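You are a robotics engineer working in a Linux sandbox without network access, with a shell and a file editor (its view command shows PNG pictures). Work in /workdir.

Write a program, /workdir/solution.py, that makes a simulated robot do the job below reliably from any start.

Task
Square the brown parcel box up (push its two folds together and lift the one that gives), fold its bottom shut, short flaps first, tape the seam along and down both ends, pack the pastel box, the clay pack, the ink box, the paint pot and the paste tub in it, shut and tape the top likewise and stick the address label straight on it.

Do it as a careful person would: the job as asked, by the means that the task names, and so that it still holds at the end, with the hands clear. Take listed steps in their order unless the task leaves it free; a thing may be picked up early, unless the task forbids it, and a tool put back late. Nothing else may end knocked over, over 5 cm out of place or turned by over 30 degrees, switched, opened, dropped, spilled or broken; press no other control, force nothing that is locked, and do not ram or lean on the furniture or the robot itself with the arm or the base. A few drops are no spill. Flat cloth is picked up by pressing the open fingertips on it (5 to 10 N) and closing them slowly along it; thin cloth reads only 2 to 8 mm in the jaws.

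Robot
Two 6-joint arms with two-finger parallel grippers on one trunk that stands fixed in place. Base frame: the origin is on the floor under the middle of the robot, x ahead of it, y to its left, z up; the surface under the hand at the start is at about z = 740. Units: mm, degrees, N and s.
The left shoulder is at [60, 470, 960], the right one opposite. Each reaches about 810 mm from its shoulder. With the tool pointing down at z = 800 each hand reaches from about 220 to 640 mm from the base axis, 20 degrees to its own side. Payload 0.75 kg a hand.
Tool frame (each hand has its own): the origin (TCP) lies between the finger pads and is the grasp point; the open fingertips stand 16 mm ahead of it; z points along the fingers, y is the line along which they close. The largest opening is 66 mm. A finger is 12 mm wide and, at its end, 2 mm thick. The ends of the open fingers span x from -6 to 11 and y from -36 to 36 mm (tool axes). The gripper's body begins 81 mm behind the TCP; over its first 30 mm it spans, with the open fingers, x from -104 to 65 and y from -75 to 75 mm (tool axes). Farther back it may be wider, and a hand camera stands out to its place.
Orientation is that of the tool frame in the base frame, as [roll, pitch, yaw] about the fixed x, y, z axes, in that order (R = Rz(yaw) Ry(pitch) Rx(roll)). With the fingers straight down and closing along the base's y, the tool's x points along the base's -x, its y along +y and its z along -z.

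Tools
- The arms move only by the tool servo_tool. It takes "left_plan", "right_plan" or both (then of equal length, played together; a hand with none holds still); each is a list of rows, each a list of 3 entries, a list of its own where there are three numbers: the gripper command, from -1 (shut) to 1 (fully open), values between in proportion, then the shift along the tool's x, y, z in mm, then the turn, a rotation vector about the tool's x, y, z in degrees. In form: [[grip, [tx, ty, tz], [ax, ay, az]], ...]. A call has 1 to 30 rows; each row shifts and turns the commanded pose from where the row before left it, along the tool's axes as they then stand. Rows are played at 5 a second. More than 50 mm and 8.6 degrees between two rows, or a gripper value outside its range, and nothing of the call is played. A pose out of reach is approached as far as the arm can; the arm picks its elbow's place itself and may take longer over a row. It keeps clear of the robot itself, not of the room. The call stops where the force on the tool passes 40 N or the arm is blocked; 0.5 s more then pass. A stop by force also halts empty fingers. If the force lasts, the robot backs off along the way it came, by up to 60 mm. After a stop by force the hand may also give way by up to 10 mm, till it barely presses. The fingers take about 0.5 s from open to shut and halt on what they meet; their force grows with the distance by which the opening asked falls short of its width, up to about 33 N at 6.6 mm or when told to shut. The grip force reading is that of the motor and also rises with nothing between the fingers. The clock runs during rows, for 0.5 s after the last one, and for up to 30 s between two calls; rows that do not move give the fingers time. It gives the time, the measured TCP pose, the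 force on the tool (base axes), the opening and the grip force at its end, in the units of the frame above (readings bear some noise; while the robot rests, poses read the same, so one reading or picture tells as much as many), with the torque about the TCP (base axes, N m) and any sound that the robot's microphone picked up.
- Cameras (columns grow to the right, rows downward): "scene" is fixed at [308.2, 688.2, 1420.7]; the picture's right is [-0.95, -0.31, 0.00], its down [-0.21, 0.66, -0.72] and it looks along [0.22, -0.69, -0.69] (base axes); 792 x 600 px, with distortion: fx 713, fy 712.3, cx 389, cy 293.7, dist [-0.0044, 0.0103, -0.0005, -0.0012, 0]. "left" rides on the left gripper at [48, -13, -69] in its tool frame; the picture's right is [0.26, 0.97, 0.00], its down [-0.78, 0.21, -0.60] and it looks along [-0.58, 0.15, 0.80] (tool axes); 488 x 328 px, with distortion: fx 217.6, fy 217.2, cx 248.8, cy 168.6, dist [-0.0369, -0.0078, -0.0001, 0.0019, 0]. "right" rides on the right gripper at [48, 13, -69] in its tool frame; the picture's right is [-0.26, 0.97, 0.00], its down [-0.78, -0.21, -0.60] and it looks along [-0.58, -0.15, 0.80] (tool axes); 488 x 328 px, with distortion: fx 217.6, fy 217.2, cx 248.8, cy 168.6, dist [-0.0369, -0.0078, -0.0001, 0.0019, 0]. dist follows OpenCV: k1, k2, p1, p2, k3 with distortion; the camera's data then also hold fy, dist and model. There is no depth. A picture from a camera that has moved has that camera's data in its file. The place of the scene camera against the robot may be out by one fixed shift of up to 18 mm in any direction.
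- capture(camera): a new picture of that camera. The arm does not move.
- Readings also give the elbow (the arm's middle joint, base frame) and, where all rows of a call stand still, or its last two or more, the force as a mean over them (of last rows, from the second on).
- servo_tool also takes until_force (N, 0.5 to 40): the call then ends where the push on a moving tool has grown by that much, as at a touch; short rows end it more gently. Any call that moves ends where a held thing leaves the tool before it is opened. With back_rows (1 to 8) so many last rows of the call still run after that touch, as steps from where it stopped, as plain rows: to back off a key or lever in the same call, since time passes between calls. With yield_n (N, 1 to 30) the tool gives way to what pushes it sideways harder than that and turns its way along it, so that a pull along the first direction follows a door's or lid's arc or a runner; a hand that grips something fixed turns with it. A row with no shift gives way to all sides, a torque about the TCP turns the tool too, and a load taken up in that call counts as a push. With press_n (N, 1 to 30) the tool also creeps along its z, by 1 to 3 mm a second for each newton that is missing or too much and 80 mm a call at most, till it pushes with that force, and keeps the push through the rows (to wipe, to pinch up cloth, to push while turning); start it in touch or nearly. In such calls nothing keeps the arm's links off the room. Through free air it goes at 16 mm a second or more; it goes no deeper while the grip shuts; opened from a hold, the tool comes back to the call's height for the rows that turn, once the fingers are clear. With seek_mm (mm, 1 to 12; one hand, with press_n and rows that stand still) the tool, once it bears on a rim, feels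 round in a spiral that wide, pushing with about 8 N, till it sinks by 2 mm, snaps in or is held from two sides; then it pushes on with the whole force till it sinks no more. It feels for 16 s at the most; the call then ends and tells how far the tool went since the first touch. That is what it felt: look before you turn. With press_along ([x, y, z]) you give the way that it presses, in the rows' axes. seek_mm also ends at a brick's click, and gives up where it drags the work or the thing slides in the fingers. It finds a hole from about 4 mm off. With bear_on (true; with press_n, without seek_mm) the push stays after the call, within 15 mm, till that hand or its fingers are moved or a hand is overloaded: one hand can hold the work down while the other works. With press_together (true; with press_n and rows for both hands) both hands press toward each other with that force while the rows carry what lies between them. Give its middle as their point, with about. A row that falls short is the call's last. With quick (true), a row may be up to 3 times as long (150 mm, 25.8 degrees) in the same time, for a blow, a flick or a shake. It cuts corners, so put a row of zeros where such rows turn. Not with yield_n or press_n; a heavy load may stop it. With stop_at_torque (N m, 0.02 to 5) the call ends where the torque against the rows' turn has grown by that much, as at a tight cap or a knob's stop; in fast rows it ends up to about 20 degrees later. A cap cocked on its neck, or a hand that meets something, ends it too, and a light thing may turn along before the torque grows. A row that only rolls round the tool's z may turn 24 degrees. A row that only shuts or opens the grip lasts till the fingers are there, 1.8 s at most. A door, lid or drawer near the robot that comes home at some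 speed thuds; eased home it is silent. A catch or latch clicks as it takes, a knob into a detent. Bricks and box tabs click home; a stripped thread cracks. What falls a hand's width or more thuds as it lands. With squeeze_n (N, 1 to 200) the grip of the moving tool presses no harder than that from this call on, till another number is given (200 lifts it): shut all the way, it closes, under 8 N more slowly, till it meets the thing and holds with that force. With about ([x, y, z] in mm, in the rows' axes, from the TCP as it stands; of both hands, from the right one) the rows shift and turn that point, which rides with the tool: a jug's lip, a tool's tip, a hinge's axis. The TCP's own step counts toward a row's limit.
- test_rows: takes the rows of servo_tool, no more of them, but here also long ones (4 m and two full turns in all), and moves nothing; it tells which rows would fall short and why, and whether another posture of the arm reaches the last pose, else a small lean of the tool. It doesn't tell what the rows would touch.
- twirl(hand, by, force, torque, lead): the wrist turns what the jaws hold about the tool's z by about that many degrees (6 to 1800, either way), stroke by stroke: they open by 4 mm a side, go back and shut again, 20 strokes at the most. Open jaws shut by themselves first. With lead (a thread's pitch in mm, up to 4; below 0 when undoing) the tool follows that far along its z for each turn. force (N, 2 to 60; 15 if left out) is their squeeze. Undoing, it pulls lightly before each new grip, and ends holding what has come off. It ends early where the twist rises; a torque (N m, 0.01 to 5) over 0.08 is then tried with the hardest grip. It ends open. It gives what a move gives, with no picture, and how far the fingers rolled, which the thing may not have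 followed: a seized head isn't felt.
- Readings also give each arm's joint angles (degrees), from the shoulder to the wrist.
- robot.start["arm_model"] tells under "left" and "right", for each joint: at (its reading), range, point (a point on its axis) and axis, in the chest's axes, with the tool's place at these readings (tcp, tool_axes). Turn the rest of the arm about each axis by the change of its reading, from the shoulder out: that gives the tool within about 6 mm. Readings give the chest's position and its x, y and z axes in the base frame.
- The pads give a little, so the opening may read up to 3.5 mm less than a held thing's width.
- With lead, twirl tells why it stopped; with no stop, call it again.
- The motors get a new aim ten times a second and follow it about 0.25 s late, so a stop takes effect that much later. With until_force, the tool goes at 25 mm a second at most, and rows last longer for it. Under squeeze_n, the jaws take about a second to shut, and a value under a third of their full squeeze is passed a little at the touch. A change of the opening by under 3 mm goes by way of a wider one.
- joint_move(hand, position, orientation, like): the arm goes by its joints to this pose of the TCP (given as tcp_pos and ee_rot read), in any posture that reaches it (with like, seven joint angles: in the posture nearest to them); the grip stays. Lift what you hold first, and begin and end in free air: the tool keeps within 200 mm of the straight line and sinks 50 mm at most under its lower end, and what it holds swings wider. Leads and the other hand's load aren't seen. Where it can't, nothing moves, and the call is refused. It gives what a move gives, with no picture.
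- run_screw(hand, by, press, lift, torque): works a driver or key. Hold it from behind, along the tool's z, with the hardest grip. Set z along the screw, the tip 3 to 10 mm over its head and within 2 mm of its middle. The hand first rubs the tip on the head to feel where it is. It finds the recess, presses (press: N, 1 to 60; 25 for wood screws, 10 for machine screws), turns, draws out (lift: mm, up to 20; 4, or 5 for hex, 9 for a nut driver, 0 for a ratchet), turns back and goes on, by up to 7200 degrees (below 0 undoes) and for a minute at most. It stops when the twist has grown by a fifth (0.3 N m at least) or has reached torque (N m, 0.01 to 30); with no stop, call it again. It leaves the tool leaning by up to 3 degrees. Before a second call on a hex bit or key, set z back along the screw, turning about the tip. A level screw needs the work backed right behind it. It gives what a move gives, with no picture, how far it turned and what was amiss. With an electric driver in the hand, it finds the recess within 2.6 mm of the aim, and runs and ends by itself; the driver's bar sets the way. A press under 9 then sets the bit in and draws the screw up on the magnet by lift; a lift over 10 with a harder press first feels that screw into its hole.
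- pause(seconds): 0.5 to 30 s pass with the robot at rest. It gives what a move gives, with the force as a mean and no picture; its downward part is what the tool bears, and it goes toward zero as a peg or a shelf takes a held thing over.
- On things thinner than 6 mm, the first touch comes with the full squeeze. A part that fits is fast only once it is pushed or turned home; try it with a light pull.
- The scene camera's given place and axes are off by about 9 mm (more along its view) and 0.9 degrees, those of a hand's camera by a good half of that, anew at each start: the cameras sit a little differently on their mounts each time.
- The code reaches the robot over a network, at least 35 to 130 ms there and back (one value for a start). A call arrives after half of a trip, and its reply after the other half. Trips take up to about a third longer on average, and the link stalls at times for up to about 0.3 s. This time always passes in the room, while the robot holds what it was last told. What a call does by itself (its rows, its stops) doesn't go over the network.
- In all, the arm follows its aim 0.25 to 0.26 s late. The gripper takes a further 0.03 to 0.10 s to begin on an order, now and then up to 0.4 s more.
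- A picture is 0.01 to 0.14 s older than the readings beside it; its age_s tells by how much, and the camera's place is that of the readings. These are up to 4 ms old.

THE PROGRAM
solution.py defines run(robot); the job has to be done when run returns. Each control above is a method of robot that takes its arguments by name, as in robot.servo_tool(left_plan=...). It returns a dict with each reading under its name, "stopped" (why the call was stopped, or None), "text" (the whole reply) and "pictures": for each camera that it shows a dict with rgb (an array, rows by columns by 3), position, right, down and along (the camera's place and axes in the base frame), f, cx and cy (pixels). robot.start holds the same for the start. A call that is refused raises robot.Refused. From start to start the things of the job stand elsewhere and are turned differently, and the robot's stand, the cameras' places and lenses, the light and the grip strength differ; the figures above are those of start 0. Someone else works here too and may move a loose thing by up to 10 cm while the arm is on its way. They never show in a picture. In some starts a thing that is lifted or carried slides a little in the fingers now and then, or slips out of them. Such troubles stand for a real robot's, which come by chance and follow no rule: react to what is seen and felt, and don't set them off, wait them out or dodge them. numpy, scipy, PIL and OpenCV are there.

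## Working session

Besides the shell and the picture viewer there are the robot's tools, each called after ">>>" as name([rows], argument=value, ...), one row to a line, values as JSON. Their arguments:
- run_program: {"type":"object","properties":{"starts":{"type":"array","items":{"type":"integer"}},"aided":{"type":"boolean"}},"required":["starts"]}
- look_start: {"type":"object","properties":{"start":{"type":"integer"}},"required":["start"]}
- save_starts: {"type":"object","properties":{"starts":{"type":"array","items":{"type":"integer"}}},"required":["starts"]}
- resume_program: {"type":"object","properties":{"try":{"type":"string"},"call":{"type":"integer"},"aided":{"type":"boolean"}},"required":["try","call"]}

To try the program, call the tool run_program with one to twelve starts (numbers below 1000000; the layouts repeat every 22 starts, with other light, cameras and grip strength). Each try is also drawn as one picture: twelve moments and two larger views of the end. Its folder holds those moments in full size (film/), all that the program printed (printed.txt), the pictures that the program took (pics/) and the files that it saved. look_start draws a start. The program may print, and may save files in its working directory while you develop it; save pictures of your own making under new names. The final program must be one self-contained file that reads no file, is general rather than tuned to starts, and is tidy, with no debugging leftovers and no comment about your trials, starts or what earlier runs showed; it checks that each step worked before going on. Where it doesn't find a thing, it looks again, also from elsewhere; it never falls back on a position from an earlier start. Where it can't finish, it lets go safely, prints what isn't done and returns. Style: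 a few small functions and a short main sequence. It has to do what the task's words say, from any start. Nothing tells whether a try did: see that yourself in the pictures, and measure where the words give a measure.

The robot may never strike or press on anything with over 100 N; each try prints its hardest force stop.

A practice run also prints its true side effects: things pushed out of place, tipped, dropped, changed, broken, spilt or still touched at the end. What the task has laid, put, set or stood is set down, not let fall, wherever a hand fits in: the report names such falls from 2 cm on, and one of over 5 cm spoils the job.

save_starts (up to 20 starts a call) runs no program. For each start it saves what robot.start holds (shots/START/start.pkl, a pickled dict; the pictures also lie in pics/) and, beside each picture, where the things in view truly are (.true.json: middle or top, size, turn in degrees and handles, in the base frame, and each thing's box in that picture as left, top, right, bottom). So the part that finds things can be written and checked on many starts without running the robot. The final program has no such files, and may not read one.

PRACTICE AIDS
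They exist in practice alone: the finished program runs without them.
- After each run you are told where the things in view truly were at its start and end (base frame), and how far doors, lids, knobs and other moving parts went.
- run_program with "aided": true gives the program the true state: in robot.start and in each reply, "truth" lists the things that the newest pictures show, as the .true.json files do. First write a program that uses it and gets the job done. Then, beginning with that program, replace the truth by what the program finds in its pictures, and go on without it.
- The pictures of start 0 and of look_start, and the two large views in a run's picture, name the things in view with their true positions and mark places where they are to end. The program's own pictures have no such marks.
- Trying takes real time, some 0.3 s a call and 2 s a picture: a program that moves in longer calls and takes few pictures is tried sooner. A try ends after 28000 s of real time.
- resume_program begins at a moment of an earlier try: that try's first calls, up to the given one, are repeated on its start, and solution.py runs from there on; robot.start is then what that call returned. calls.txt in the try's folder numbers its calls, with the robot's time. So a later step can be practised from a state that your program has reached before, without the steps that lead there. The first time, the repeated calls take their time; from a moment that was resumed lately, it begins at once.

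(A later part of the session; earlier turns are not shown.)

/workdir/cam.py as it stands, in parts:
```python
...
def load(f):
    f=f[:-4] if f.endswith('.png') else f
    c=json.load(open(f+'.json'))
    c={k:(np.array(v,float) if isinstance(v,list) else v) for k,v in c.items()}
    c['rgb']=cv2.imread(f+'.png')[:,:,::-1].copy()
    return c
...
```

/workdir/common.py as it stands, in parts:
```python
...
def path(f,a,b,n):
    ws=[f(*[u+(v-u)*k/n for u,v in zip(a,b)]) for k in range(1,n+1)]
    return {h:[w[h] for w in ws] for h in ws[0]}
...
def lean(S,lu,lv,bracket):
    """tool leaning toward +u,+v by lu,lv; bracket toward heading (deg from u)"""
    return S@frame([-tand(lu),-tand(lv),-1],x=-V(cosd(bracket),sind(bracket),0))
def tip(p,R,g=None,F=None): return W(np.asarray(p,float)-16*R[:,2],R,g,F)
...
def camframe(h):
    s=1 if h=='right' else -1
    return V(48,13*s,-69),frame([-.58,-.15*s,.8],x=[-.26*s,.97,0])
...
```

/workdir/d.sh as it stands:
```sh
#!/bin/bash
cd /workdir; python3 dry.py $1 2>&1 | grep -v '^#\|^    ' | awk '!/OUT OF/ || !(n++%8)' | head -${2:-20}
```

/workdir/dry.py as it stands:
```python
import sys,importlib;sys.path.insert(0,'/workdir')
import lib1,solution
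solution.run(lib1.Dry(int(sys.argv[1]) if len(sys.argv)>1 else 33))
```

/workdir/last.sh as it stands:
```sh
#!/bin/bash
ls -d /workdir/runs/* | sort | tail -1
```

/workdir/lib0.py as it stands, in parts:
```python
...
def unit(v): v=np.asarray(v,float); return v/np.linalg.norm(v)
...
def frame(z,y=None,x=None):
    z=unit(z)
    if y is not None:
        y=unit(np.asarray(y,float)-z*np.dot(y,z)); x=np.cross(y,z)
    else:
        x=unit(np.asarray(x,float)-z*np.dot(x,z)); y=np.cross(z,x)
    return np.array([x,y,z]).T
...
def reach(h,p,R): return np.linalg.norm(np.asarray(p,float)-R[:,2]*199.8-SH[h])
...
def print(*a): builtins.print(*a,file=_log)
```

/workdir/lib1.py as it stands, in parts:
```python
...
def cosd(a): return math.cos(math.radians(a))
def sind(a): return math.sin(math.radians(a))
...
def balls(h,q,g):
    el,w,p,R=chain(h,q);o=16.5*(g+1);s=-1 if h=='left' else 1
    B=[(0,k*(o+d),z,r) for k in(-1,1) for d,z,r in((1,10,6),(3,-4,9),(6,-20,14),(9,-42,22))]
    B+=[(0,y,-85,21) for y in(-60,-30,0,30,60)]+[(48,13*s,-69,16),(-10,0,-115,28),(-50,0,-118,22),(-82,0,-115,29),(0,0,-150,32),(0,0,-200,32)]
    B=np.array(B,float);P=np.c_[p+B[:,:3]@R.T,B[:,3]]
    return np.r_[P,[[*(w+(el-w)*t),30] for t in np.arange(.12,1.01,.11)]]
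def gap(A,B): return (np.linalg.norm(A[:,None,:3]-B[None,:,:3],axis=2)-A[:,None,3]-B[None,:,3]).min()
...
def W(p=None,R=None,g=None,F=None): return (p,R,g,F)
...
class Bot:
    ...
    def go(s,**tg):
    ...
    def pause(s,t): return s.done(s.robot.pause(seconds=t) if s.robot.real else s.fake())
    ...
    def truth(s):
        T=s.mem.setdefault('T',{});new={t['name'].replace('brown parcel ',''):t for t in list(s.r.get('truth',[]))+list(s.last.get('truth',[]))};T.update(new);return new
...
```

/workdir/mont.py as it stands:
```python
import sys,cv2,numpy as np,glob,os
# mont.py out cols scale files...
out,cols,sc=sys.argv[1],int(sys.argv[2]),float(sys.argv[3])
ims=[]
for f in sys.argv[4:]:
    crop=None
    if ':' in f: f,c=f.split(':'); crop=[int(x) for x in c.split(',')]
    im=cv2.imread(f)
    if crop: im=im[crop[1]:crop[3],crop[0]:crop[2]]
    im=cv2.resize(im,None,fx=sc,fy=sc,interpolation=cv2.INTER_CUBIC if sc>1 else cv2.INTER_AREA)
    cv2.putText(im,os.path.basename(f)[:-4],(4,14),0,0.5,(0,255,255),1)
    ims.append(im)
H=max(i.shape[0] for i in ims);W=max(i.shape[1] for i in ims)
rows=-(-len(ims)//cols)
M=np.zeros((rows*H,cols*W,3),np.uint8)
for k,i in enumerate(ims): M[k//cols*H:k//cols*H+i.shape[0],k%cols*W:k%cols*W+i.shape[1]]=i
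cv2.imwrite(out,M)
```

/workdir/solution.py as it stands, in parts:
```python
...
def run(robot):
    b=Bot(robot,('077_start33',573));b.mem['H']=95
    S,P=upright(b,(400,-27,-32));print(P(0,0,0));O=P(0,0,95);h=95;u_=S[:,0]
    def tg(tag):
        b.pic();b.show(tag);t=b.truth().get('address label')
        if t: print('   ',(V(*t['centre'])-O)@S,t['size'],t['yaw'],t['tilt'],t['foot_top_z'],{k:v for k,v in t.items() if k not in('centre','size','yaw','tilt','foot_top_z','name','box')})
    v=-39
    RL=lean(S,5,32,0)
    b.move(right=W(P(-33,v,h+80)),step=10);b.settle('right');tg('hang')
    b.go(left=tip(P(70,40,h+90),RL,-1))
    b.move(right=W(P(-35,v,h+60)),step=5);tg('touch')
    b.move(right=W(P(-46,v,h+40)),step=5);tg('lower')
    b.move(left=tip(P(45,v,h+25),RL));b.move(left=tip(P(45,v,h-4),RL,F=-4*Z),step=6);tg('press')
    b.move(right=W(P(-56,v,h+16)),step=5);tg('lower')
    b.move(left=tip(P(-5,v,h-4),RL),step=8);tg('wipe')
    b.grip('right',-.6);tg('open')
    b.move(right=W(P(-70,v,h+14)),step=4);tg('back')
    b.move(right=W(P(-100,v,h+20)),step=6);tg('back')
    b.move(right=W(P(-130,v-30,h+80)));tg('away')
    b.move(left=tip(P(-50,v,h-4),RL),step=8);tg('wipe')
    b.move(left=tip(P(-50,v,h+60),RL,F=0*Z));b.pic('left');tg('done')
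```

>>> resume_program(try="077_start33", call=573, aided=true)

```text
start 33: the program ran to its end; ended at 924 s after 4 calls; force stops 0; side effects: pc label is still touched; picture: runs/078_start33/film.png
truly, at the start (base frame, mm): brown parcel box middle [465.0, -25.0, 742.0], turned -90.0 degrees; pastel box middle [524.0, 411.0, 757.0], turned 19.0 degrees; brown parcel box inside top [425.0, -25.0, 823.0], turned -90.0 degrees; clay pack middle [508.0, 320.0, 760.0], turned 19.0 degrees; ink box middle [529.0, 243.0, 773.0], turned 19.0 degrees; paint pot middle [607.0, 355.0, 769.0], turned 109.0 degrees; paste tub middle [619.0, 274.0, 764.0], turned 109.0 degrees; address label middle [679.0, -180.0, 815.0], turned -90.0 degrees; goods tray middle [550.0, 335.0, 745.0], turned 19.0 degrees; brown parcel box front bottom flap middle [379.0, -25.0, 742.0], turned to 0.0 degrees (shut 90.0, open 0.0); brown parcel box left bottom flap middle [383.0, 5.0, 748.0], turned to 0.0 degrees (shut 90.0, open 0.0); brown parcel box back bottom flap middle [379.0, -185.0, 751.0], turned to 0.0 degrees (shut 90.0, open 0.0); brown parcel box right bottom flap middle [383.0, -215.0, 745.0], turned to -0.0 degrees (shut 90.0, open 0.0); brown parcel box left wall middle [465.0, 5.0, 748.0], turned to 2.0 degrees (shut 90.0, open 0.0); brown parcel box back wall middle [465.0, -185.0, 751.0], turned to 178.0 degrees (shut 90.0, open 0.0); brown parcel box right wall middle [465.0, -215.0, 745.0], turned to 2.0 degrees (shut 90.0, open 0.0)
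truly, at the end (base frame, mm): brown parcel box middle [444.0, 44.0, 787.0], turned -32.0 degrees; address label middle [392.0, -66.0, 888.0], turned -122.0 degrees; brown parcel box back top flap middle [378.0, -60.0, 833.0], turned to 89.9 degrees (shut 90.0, open 0.0); brown parcel box left top flap middle [340.0, 12.0, 829.0], turned to 90.0 degrees (shut 90.0, open 0.0); brown parcel box front top flap middle [422.0, 10.0, 833.0], turned to 90.3 degrees (shut 90.0, open 0.0); brown parcel box right top flap middle [461.0, -63.0, 829.0], turned to 90.0 degrees (shut 90.0, open 0.0); brown parcel box back wall middle [357.0, -95.0, 787.0], turned to 90.1 degrees (shut 90.0, open 0.0); brown parcel box left wall middle [305.0, 34.0, 787.0], turned to 89.9 degrees (shut 90.0, open 0.0); brown parcel box back bottom flap middle [378.0, -60.0, 742.0], turned to 90.0 degrees (shut 90.0, open 0.0); brown parcel box right wall middle [495.0, -85.0, 787.0], turned to 89.9 degrees (shut 90.0, open 0.0); goods tray middle [550.0, 335.0, 745.0], turned 19.0 degrees; label feeder middle [705.0, -180.0, 777.0], turned -90.0 degrees; red tape gun middle [512.0, -377.0, 769.0], turned 0.0 degrees
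truly, parts that move: brown parcel box front bottom flap turns from 90 (shut) to 0 (open) degrees: 0 at the start, 0 to 0 on the way, 0 at the end; brown parcel box left bottom flap turns from 90 (shut) to 0 (open) degrees: 0 at the start, 0 to 0 on the way, 0 at the end; brown parcel box back bottom flap turns from 90 (shut) to 0 (open) degrees: 0 at the start, 0 to 90 on the way, 90 at the end; brown parcel box right bottom flap turns from 90 (shut) to 0 (open) degrees: -0 at the start, -0 to -0 on the way, -0 at the end; brown parcel box left wall turns from 90 (shut) to 0 (open) degrees: 2 at the start, 2 to 89.9 on the way, 89.9 at the end; brown parcel box back wall turns from 90 (shut) to 0 (open) degrees: 178 at the start, 90.1 to 178 on the way, 90.1 at the end; brown parcel box right wall turns from 90 (shut) to 0 (open) degrees: 2 at the start, 2 to 89.9 on the way, 89.9 at the end; brown parcel box right top flap turns from 90 (shut) to 0 (open) degrees: 90 at the start, 90 to 90 on the way, 90 at the end
```

```bash
cd /workdir; cat > t.py <<'E'
from common import *
S=Rz(-32);O=V(401,-26,835);P=lambda u,v,z:O+S@V(u,v,z)
R=frame(S[:,0]*cosd(25)-Z*sind(25),y=-Z)
res=[]
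for lu in range(-40,5,5):
  for lv in range(10,55,5):
    for br in range(-180,180,30):
        RL=lean(S,lu,lv,br);m=[]
        for (ur,zr),ul,zl in(((-46,40),40,30),((-46,40),40,0),((-56,16),0,0)):
            w=tip(P(ul,-39,zl),RL);q=ik('left',w[0],RL);qr=ik('right',P(ur,-39,zr),R)
            if q is None: m.append(-99);continue
            B=balls('left',q,-1)
            m+=[600-reach('left',w[0],RL),np.minimum(q-LO,HI-q).min(),q[4]-8,gap(B,balls('right',qr,-1))-10,(B[8:,2]-B[8:,3]).min()-840]
        res.append((min(m),lu,lv,br,np.round(m[:5])))
res.sort(key=lambda x:-x[0])
for r in res[:12]: builtins.print(r)
E
python3 t.py
```

```text
(np.float64(14.45175662164484), -15, 40, 60, array([29., 17., 51., 40., 47.]))
(np.float64(13.205333085858143), -15, 35, 60, array([27., 18., 51., 38., 55.]))
(np.float64(12.404226112685798), -15, 40, 90, array([29., 17., 51., 27., 44.]))
(np.float64(12.398312586719555), -15, 40, -30, array([29., 17., 51., 31., 49.]))
(np.float64(12.2348033098083), -20, 40, 60, array([43., 21., 44., 36., 43.]))
(np.float64(12.079428094054798), -15, 30, 60, array([23., 17., 52., 37., 61.]))
(np.float64(11.162003626900784), -10, 35, -90, array([12., 13., 60., 29., 49.]))
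(np.float64(11.162003626900784), -10, 35, -30, array([12., 13., 60., 34., 58.]))
(np.float64(11.162003626900784), -10, 35, 30, array([12., 13., 60., 38., 52.]))
(np.float64(11.162003626900784), -10, 35, 60, array([12., 13., 60., 42., 59.]))
(np.float64(11.162003626900784), -10, 35, 90, array([12., 13., 60., 29., 56.]))
(np.float64(11.083779226032), -15, 25, 60, array([19., 17., 54., 36., 68.]))
```

```bash
cd /workdir; sed -i 's/RL=lean(S,5,32,0)/RL=lean(S,-20,38,60)/; s/b.go(left=tip(P(70,40,h+90),RL,-1))/b.go(left=tip(P(20,50,h+90),RL,-1))/; s/P(45,v/P(42,v/g' solution.py; ./d.sh 33
```

```text
[400. -27. 740.]
  WARN #588 {'arms': (-1, 1)}
  WARN #590 {'arms': (-1, 0)}
  WARN #594 {'right stand': (-9, 1)}
```

>>> resume_program(try="077_start33", call=573, aided=true)

```text
start 33: the program ran to its end; ended at 953 s after 29 calls; force stops 0; side effects: none; picture: runs/079_start33/film.png
truly, at the start (base frame, mm): brown parcel box middle [465.0, -25.0, 742.0], turned -90.0 degrees; pastel box middle [524.0, 411.0, 757.0], turned 19.0 degrees; brown parcel box inside top [425.0, -25.0, 823.0], turned -90.0 degrees; clay pack middle [508.0, 320.0, 760.0], turned 19.0 degrees; ink box middle [529.0, 243.0, 773.0], turned 19.0 degrees; paint pot middle [607.0, 355.0, 769.0], turned 109.0 degrees; paste tub middle [619.0, 274.0, 764.0], turned 109.0 degrees; address label middle [679.0, -180.0, 815.0], turned -90.0 degrees; goods tray middle [550.0, 335.0, 745.0], turned 19.0 degrees; brown parcel box front bottom flap middle [379.0, -25.0, 742.0], turned to 0.0 degrees (shut 90.0, open 0.0); brown parcel box left bottom flap middle [383.0, 5.0, 748.0], turned to 0.0 degrees (shut 90.0, open 0.0); brown parcel box back bottom flap middle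 [379.0, -185.0, 751.0], turned to 0.0 degrees (shut 90.0, open 0.0); brown parcel box right bottom flap middle [383.0, -215.0, 745.0], turned to -0.0 degrees (shut 90.0, open 0.0); brown parcel box left wall middle [465.0, 5.0, 748.0], turned to 2.0 degrees (shut 90.0, open 0.0); brown parcel box back wall middle [465.0, -185.0, 751.0], turned to 178.0 degrees (shut 90.0, open 0.0); brown parcel box right wall middle [465.0, -215.0, 745.0], turned to 2.0 degrees (shut 90.0, open 0.0)
truly, at the end (base frame, mm): brown parcel box middle [442.0, 45.0, 787.0], turned -32.0 degrees; clay pack middle [332.0, -19.0, 761.0], turned -164.0 degrees; address label middle [373.0, -54.0, 835.0], turned -122.0 degrees; brown parcel box left top flap middle [338.0, 14.0, 829.0], turned to 89.9 degrees (shut 90.0, open 0.0); brown parcel box back top flap middle [376.0, -59.0, 833.0], turned to 89.8 degrees (shut 90.0, open 0.0); brown parcel box front top flap middle [420.0, 10.0, 833.0], turned to 90.2 degrees (shut 90.0, open 0.0); brown parcel box left wall middle [304.0, 35.0, 787.0], turned to 89.9 degrees (shut 90.0, open 0.0); brown parcel box back wall middle [354.0, -94.0, 787.0], turned to 90.1 degrees (shut 90.0, open 0.0); brown parcel box right top flap middle [458.0, -62.0, 829.0], turned to 89.9 degrees (shut 90.0, open 0.0); brown parcel box back bottom flap middle [376.0, -59.0, 742.0], turned to 90.0 degrees (shut 90.0, open 0.0); brown parcel box right wall middle [493.0, -84.0, 787.0], turned to 89.9 degrees (shut 90.0, open 0.0); label feeder middle [705.0, -180.0, 777.0], turned -90.0 degrees; red tape gun middle [512.0, -377.0, 769.0], turned 0.0 degrees; goods tray middle [550.0, 335.0, 745.0], turned 19.0 degrees
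truly, parts that move: brown parcel box front bottom flap turns from 90 (shut) to 0 (open) degrees: 0 at the start, 0 to 0 on the way, 0 at the end; brown parcel box left bottom flap turns from 90 (shut) to 0 (open) degrees: 0 at the start, 0 to 0 on the way, 0 at the end; brown parcel box back bottom flap turns from 90 (shut) to 0 (open) degrees: 0 at the start, 0 to 90 on the way, 90 at the end; brown parcel box right bottom flap turns from 90 (shut) to 0 (open) degrees: -0 at the start, -0 to -0 on the way, -0 at the end; brown parcel box left wall turns from 90 (shut) to 0 (open) degrees: 2 at the start, 2 to 89.9 on the way, 89.9 at the end; brown parcel box back wall turns from 90 (shut) to 0 (open) degrees: 178 at the start, 90.1 to 178 on the way, 90.1 at the end; brown parcel box right wall turns from 90 (shut) to 0 (open) degrees: 2 at the start, 2 to 89.9 on the way, 89.9 at the end; brown parcel box back top flap turns from 90 (shut) to 0 (open) degrees: 89.9 at the start, 89.8 to 89.9 on the way, 89.8 at the end
```

```bash
cd /workdir; R=$(./last.sh); cut -c1-230 $R/log.txt | sed 's/ bb90.*//'; cd $R/pics; python3 /workdir/mont.py /workdir/v/a.png 4 1.2 $(for f in $(ls *scene.png | tail -12); do echo $f:210,230,480,430; done)
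```

```text
[400.7 -25.3 740. ]
#577 hang t924 l:[400 252 1012] e[0 2 12] F[0 -1 0] w66 r:[352 -41 914] e[0 0 -1] F[-1 -4 1] w0 | box[444 44 787] y-32 t90
    [ 14.7 -40.   52. ] [76.0, 114.0, 0.0] -123.0 38 [855.0, 920.0] {}
#580 touch t928 l:[450 15 948] e[5 -2 11] F[-5 4 -1] w0 r:[350 -40 896] e[0 -1 1] F[1 1 1] w0 | box[444 44 787] y-32 t90
    [ 13.3 -39.7  34. ] [76.0, 114.0, 0.0] -122.0 38 [836.0, 902.0] {}
#582 lower t931 l:[450 15 948] e[5 -2 11] F[-3 1 1] w0 r:[341 -34 876] e[0 0 2] F[-1 -6 2] w0 | box[444 44 787] y-32 t90
    [  7.  -38.9  24. ] [76.0, 114.0, 0.0] -122.0 26 [835.0, 883.0] {}
#585 press t934 l:[419 -70 847] e[2 1 4] F[-1 0 4] w0 r:[341 -34 876] e[0 0 1] F[1 -4 0] w0 | box[444 44 787] y-32 t90
    [  4.8 -39.1  24. ] [76.0, 114.0, 0.0] -122.0 43 [835.0, 882.0] {}
#587 lower t937 l:[419 -70 846] e[2 1 3] F[-2 2 5] w0 r:[333 -29 854] e[0 0 3] F[-1 -3 2] w0 | box[444 44 787] y-32 t90
    [ -0.2 -38.7  13. ] [76.0, 114.0, 0.0] -122.0 14 [835.0, 860.0] {}
#589 wipe t939 l:[384 -43 849] e[7 2 6] F[6 -5 -1] w0 r:[330 -27 854] e[-3 2 2] F[-1 -5 0] w0 | box[443 44 787] y-32 t90 bt90 ft90 lt90 lw90 rt90 rw90
    [ -3.8 -38.6  12. ] [76.0, 114.0, 0.0] -122.0 13 [835.0, 860.0] {}
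  WARN #590 {'arms': (-1, 1)}
#591 open t942 l:[382 -43 849] e[5 2 6] F[4 -3 -2] w0 r:[330 -27 853] e[-2 1 2] F[1 3 0] w13 | box[443 45 787] y-32 t90
    [ -4.7 -39.1  10. ] [76.0, 114.0, 0.0] -122.0 3 [835.0, 855.0] {}
  WARN #592 {'arms': (-1, 0)}
#593 back t944 l:[382 -43 849] e[5 2 6] F[4 -4 -1] w0 r:[320 -20 851] e[0 1 2] F[-2 -7 1] w13 | box[443 45 787] y-32 t90
    [ -6.1 -38.8   6. ] [76.0, 114.0, 0.0] -122.0 6 [835.0, 848.0] {}
#595 back t946 l:[382 -43 849] e[4 3 6] F[3 -3 -2] w0 r:[296 -4 859] e[1 1 4] F[0 -8 1] w13 | box[443 45 787] y-32 t90 bt90 ft90 lt90 lw90 rt90 rw90
    [ -6.1 -38.8   0. ] [76.0, 114.0, 0.0] -122.0 0 [835.0, 836.0] {}
  WARN #596 {'right stand': (-9, 1)}
#597 away t948 l:[382 -43 849] e[4 2 6] F[3 -3 -2] w0 r:[254 -13 920] e[0 2 4] F[1 8 -2] w13 | box[443 45 787] y-32 t90 bt90 ft90 lt90 lw90 rt90 rw90
    [ -6.1 -38.8   0. ] [76.0, 114.0, 0.0] -122.0 0 [835.0, 836.0] {}
#599 wipe t951 l:[344 -19 847] e[5 2 4] F[4 -5 -1] w0 r:[254 -14 920] e[0 1 5] F[1 8 -2] w13 | box[442 45 787] y-32 t90
    [ -8.3 -39.    0. ] [76.0, 114.0, 0.0] -122.0 0 [835.0, 836.0] {}
#602 done t952 l:[342 -22 917] e[3 -1 10] F[-1 0 -3] w0 r:[254 -14 920] e[0 1 5] F[1 7 -2] w13 | box[442 45 787] y-32 t90
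    [ -8.3 -39.    0. ] [76.0, 114.0, 0.0] -122.0 0 [835.0, 836.0] {}
```

View /workdir/v/a.png

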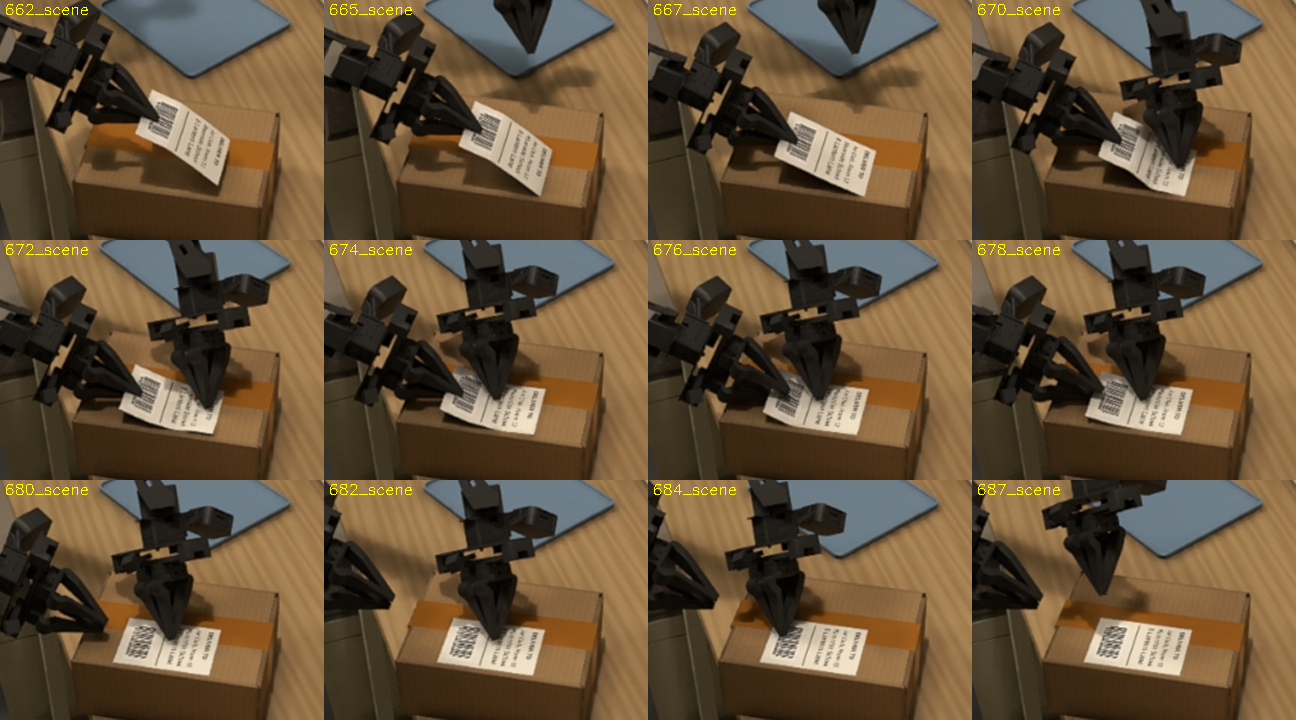

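```bash
cd /workdir; python3 - <<'E'
import json,numpy as np
for i in range(40):
    c=json.load(open(f'shots/{i}/pics/000_scene.json')) if __import__('os').path.exists(f'shots/{i}/pics/000_scene.json') else None
    if c is None:
        import glob;print(i,glob.glob(f'shots/{i}/*/*'));break
    p=np.array(c['position']);a=np.array(c['along']);t=p+a*(740-p[2])/a[2]
    print(i,p.round(),t[:2].round(),round(c['f']),c.get('width'),end=' | ' if i%2==0 else '\n')
E
python3 mont.py v/a.png 5 0.4 $(for i in $(seq 0 19); do ls shots/$i/pics/*scene.png; done)
```

```text
0 [ 308.  688. 1421.] [527.  13.] 713 None | 1 [-203.  832. 2132.] [576.  28.] 811 None
2 [ -66. -882. 2121.] [524.  92.] 811 None | 3 [  -2.  965. 1535.] [447. -53.] 811 None
4 [ 180.  848. 1627.] [556. -10.] 811 None | 5 [ -39.  717. 1787.] [518.  22.] 811 None
6 [  90. 1003. 1607.] [504. -20.] 811 None | 7 [ 164. -603. 1388.] [620.  33.] 631 None
8 [ 335.  704. 1540.] [480.  84.] 711 None | 9 [ 152. -782. 1770.] [470.  65.] 776 None
10 [ 301. -563. 1492.] [446.  60.] 580 None | 11 [ 336. -522. 1495.] [504. 124.] 533 None
12 [ 211. -328. 1735.] [490. 152.] 514 None | 13 [  91. -823. 1600.] [512. 155.] 811 None
14 [ 214.  979. 1638.] [536. -28.] 811 None | 15 [ 389. -739. 1358.] [487.  68.] 567 None
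16 [ 126.  745. 1321.] [504. -18.] 707 None | 17 [ 407. -543. 1554.] [440.  51.] 553 None
18 [ 439. -603. 1468.] [456.  81.] 594 None | 19 [ 212. -534. 1477.] [495. 100.] 540 None
20 [ -77.  846. 2227.] [527.  92.] 811 None | 21 [ 250. -507. 1471.] [534. 124.] 540 None
22 [  17.  617. 1845.] [527.   0.] 811 None | 23 [  26. -888. 2070.] [511. 199.] 811 None
24 [-158.  807. 2183.] [527. -11.] 811 None | 25 [ 195. -640. 1480.] [426.  49.] 613 None
26 [ 324. -605. 1510.] [549.  93.] 538 None | 27 [ -22.  579. 1884.] [525.  24.] 811 None
28 [ 259. -696. 1379.] [494. 111.] 589 None | 29 [ 174.  660. 1420.] [645.  61.] 811 None
30 [ 365.  780. 1460.] [457.  68.] 665 None | 31 [ 105.  695. 1353.] [559.  11.] 811 None
32 [ 326. -517. 1541.] [477.  45.] 572 None | 33 [ 129. -815. 1634.] [532. 159.] 791 None
34 [ 184. -609. 1387.] [578.  62.] 570 None | 35 [ 292. -458. 1537.] [513.  96.] 540 None
36 [  38.  634. 1867.] [568.  24.] 811 None | 37 [ 474. -605. 1538.] [476. -54.] 643 None
38 [ 117.  692. 1394.] [505.  21.] 716 None | 39 [ 340. -982. 1578.] [459. 107.] 811 None
```

View /workdir/v/a.png

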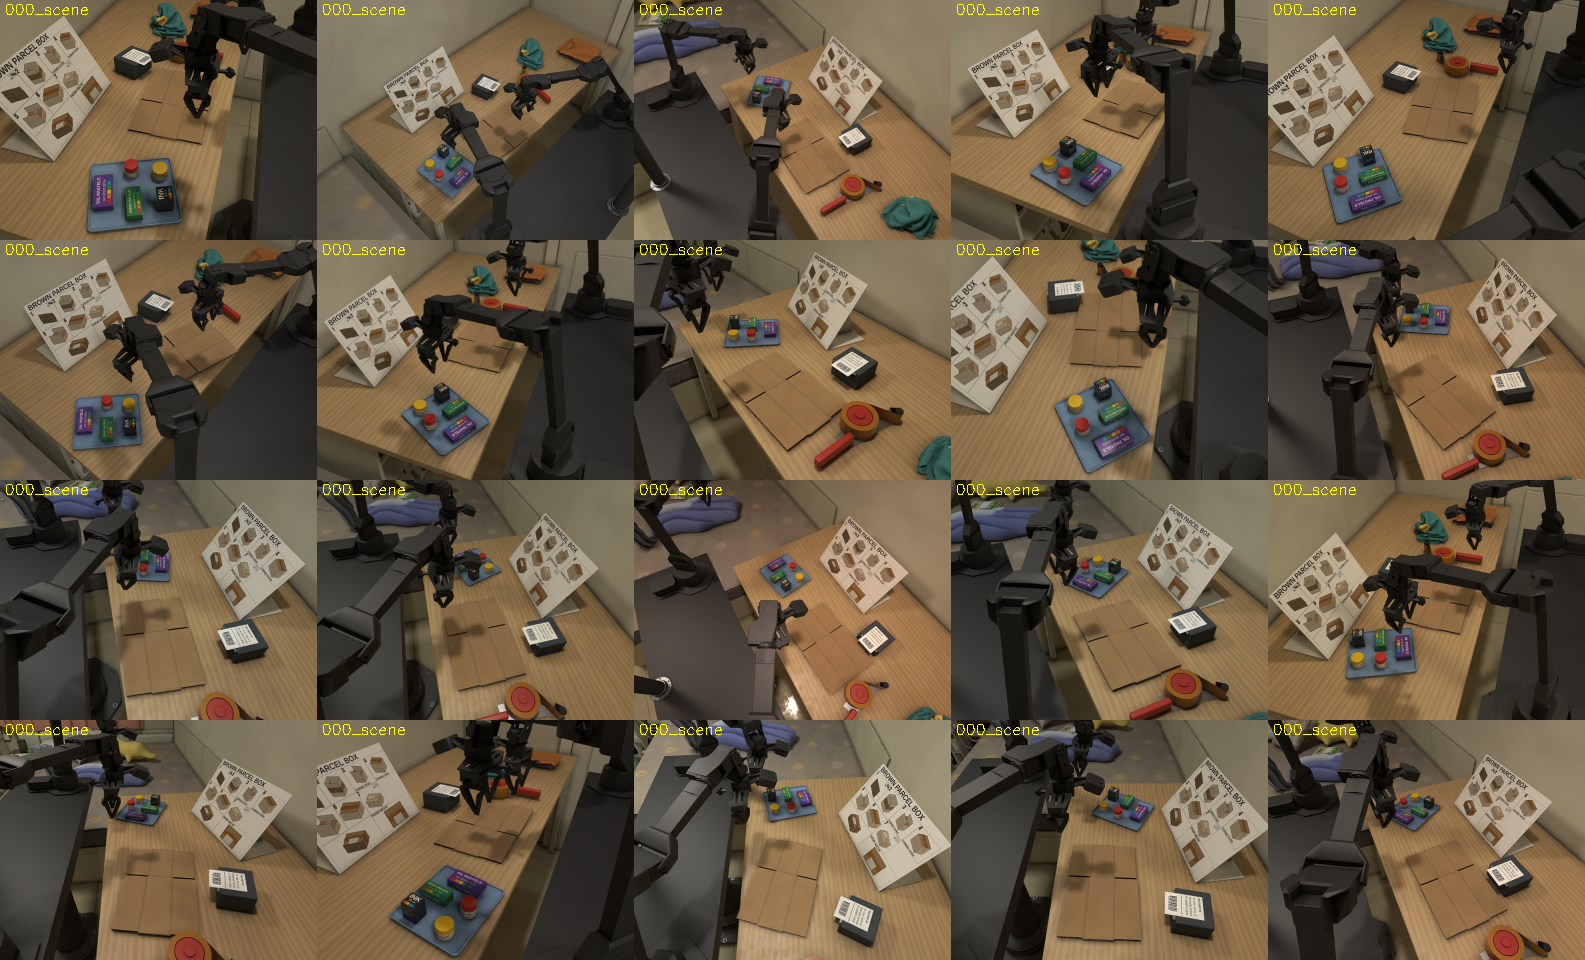

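```bash
cd /workdir; cat >> common.py <<'E'
def looks(h,eye,target,up=0):
    c,K=camframe(h);out=[];eye=np.asarray(eye,float);d=np.asarray(target,float)-eye
    for a in range(0,360,10):
        R=frame(d,x=unit(np.cross(Z,d+1e-3*X)))@Rz(a)@Rx(-up)@K.T;p=eye-R@c;q=ik(h,p,R)
        if q is None: continue
        m=min(604-reach(h,p,R),np.minimum(q-LO,HI-q).min(),q[4]-8,30)
        if m>10: out.append((m,p,R,q))
    return out
E
cat > solution.py <<'E'
import sys,time; sys.path.insert(0,'/workdir')
from common import *
@safe
def run(robot):
    b=Bot(robot);D=[];t0=time.time()
    def pic(c,tag):
        p=b.pic(c);b.truth()
        if b.robot.real: D.append(dict(tag=tag,cam=c,pic=p,r=b.r,T=dict(b.mem['T'])));pickle.dump(D,open('data.pkl','wb'))
    park={'left':W(V(300,480,1020),DOWN,1),'right':W(V(300,-480,1020),DOWN,1)}
    b.go(**park);pic('scene','clear')
    box=V(450,-110,740);tray=V(500,320,760);gun=V(500,-400,760);lab=V(660,-230,815)
    for h,L in(('left',[((430,0,1080),box,0),((330,100,1030),box,1),((480,20,1020),box,0),((350,0,1060),box,2),((480,300,1020),tray,0),((400,250,980),tray,2)]),('right',[((430,-150,1080),box,0),((330,-250,1030),box,1),((520,-150,1020),box,0),((350,-100,1060),box,2),((500,-380,1020),gun,0),((430,-380,950),gun,2),((600,-230,1020),lab,0)])):
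        for i,(e,t,k) in enumerate(L):
            C=looks(h,e,t)
            if not C: print('none',h,i);continue
            c=[max(C,key=lambda c:c[3][5]*0+c[0]+c[3][4]*-.1),min(C,key=lambda c:abs(c[3][5]-60)),min(C,key=lambda c:abs(c[3][5]+40))][k]
            print(h,i,c[3].round());b.go(**{h:W(c[1],c[2],1)});b.pause(.5);pic(h,f'{h}{i}')
        b.go(**{h:park[h]})
    print(b.mem['T'].get('red tape gun'),time.time()-t0,t0)
E
./d.sh 33 40
```

```text
left 0 [  60.   30.   70.  -33.   44. -122.]
left 1 [ 37.  20. 103.  76.  54.  11.]
left 2 [  53.   36.   68.  -17.   38. -127.]
left 3 [ 71.  46.  44. -43.  86. -72.]
left 4 [ 11.  10. 110.  39.  42.  84.]
left 5 [ 50.  33.  94. -55.  88. -42.]
right 0 [ 31.   9. 102.  44.  42.  96.]
right 1 [ 18.  -1. 137.  94.  49.  13.]
right 2 [ 31.  23.  88.  27.  42. 145.]
right 3 [ 62.  45.  46. -36. 114. -49.]
right 4 [  22.    8.  114.  -46.   40. -122.]
right 5 [ 32.  25. 108. -52.  68. -40.]
right 6 [15. 33. 76. 42. 41. 80.]
None 1.5405609607696533 1797891275.8902066
```

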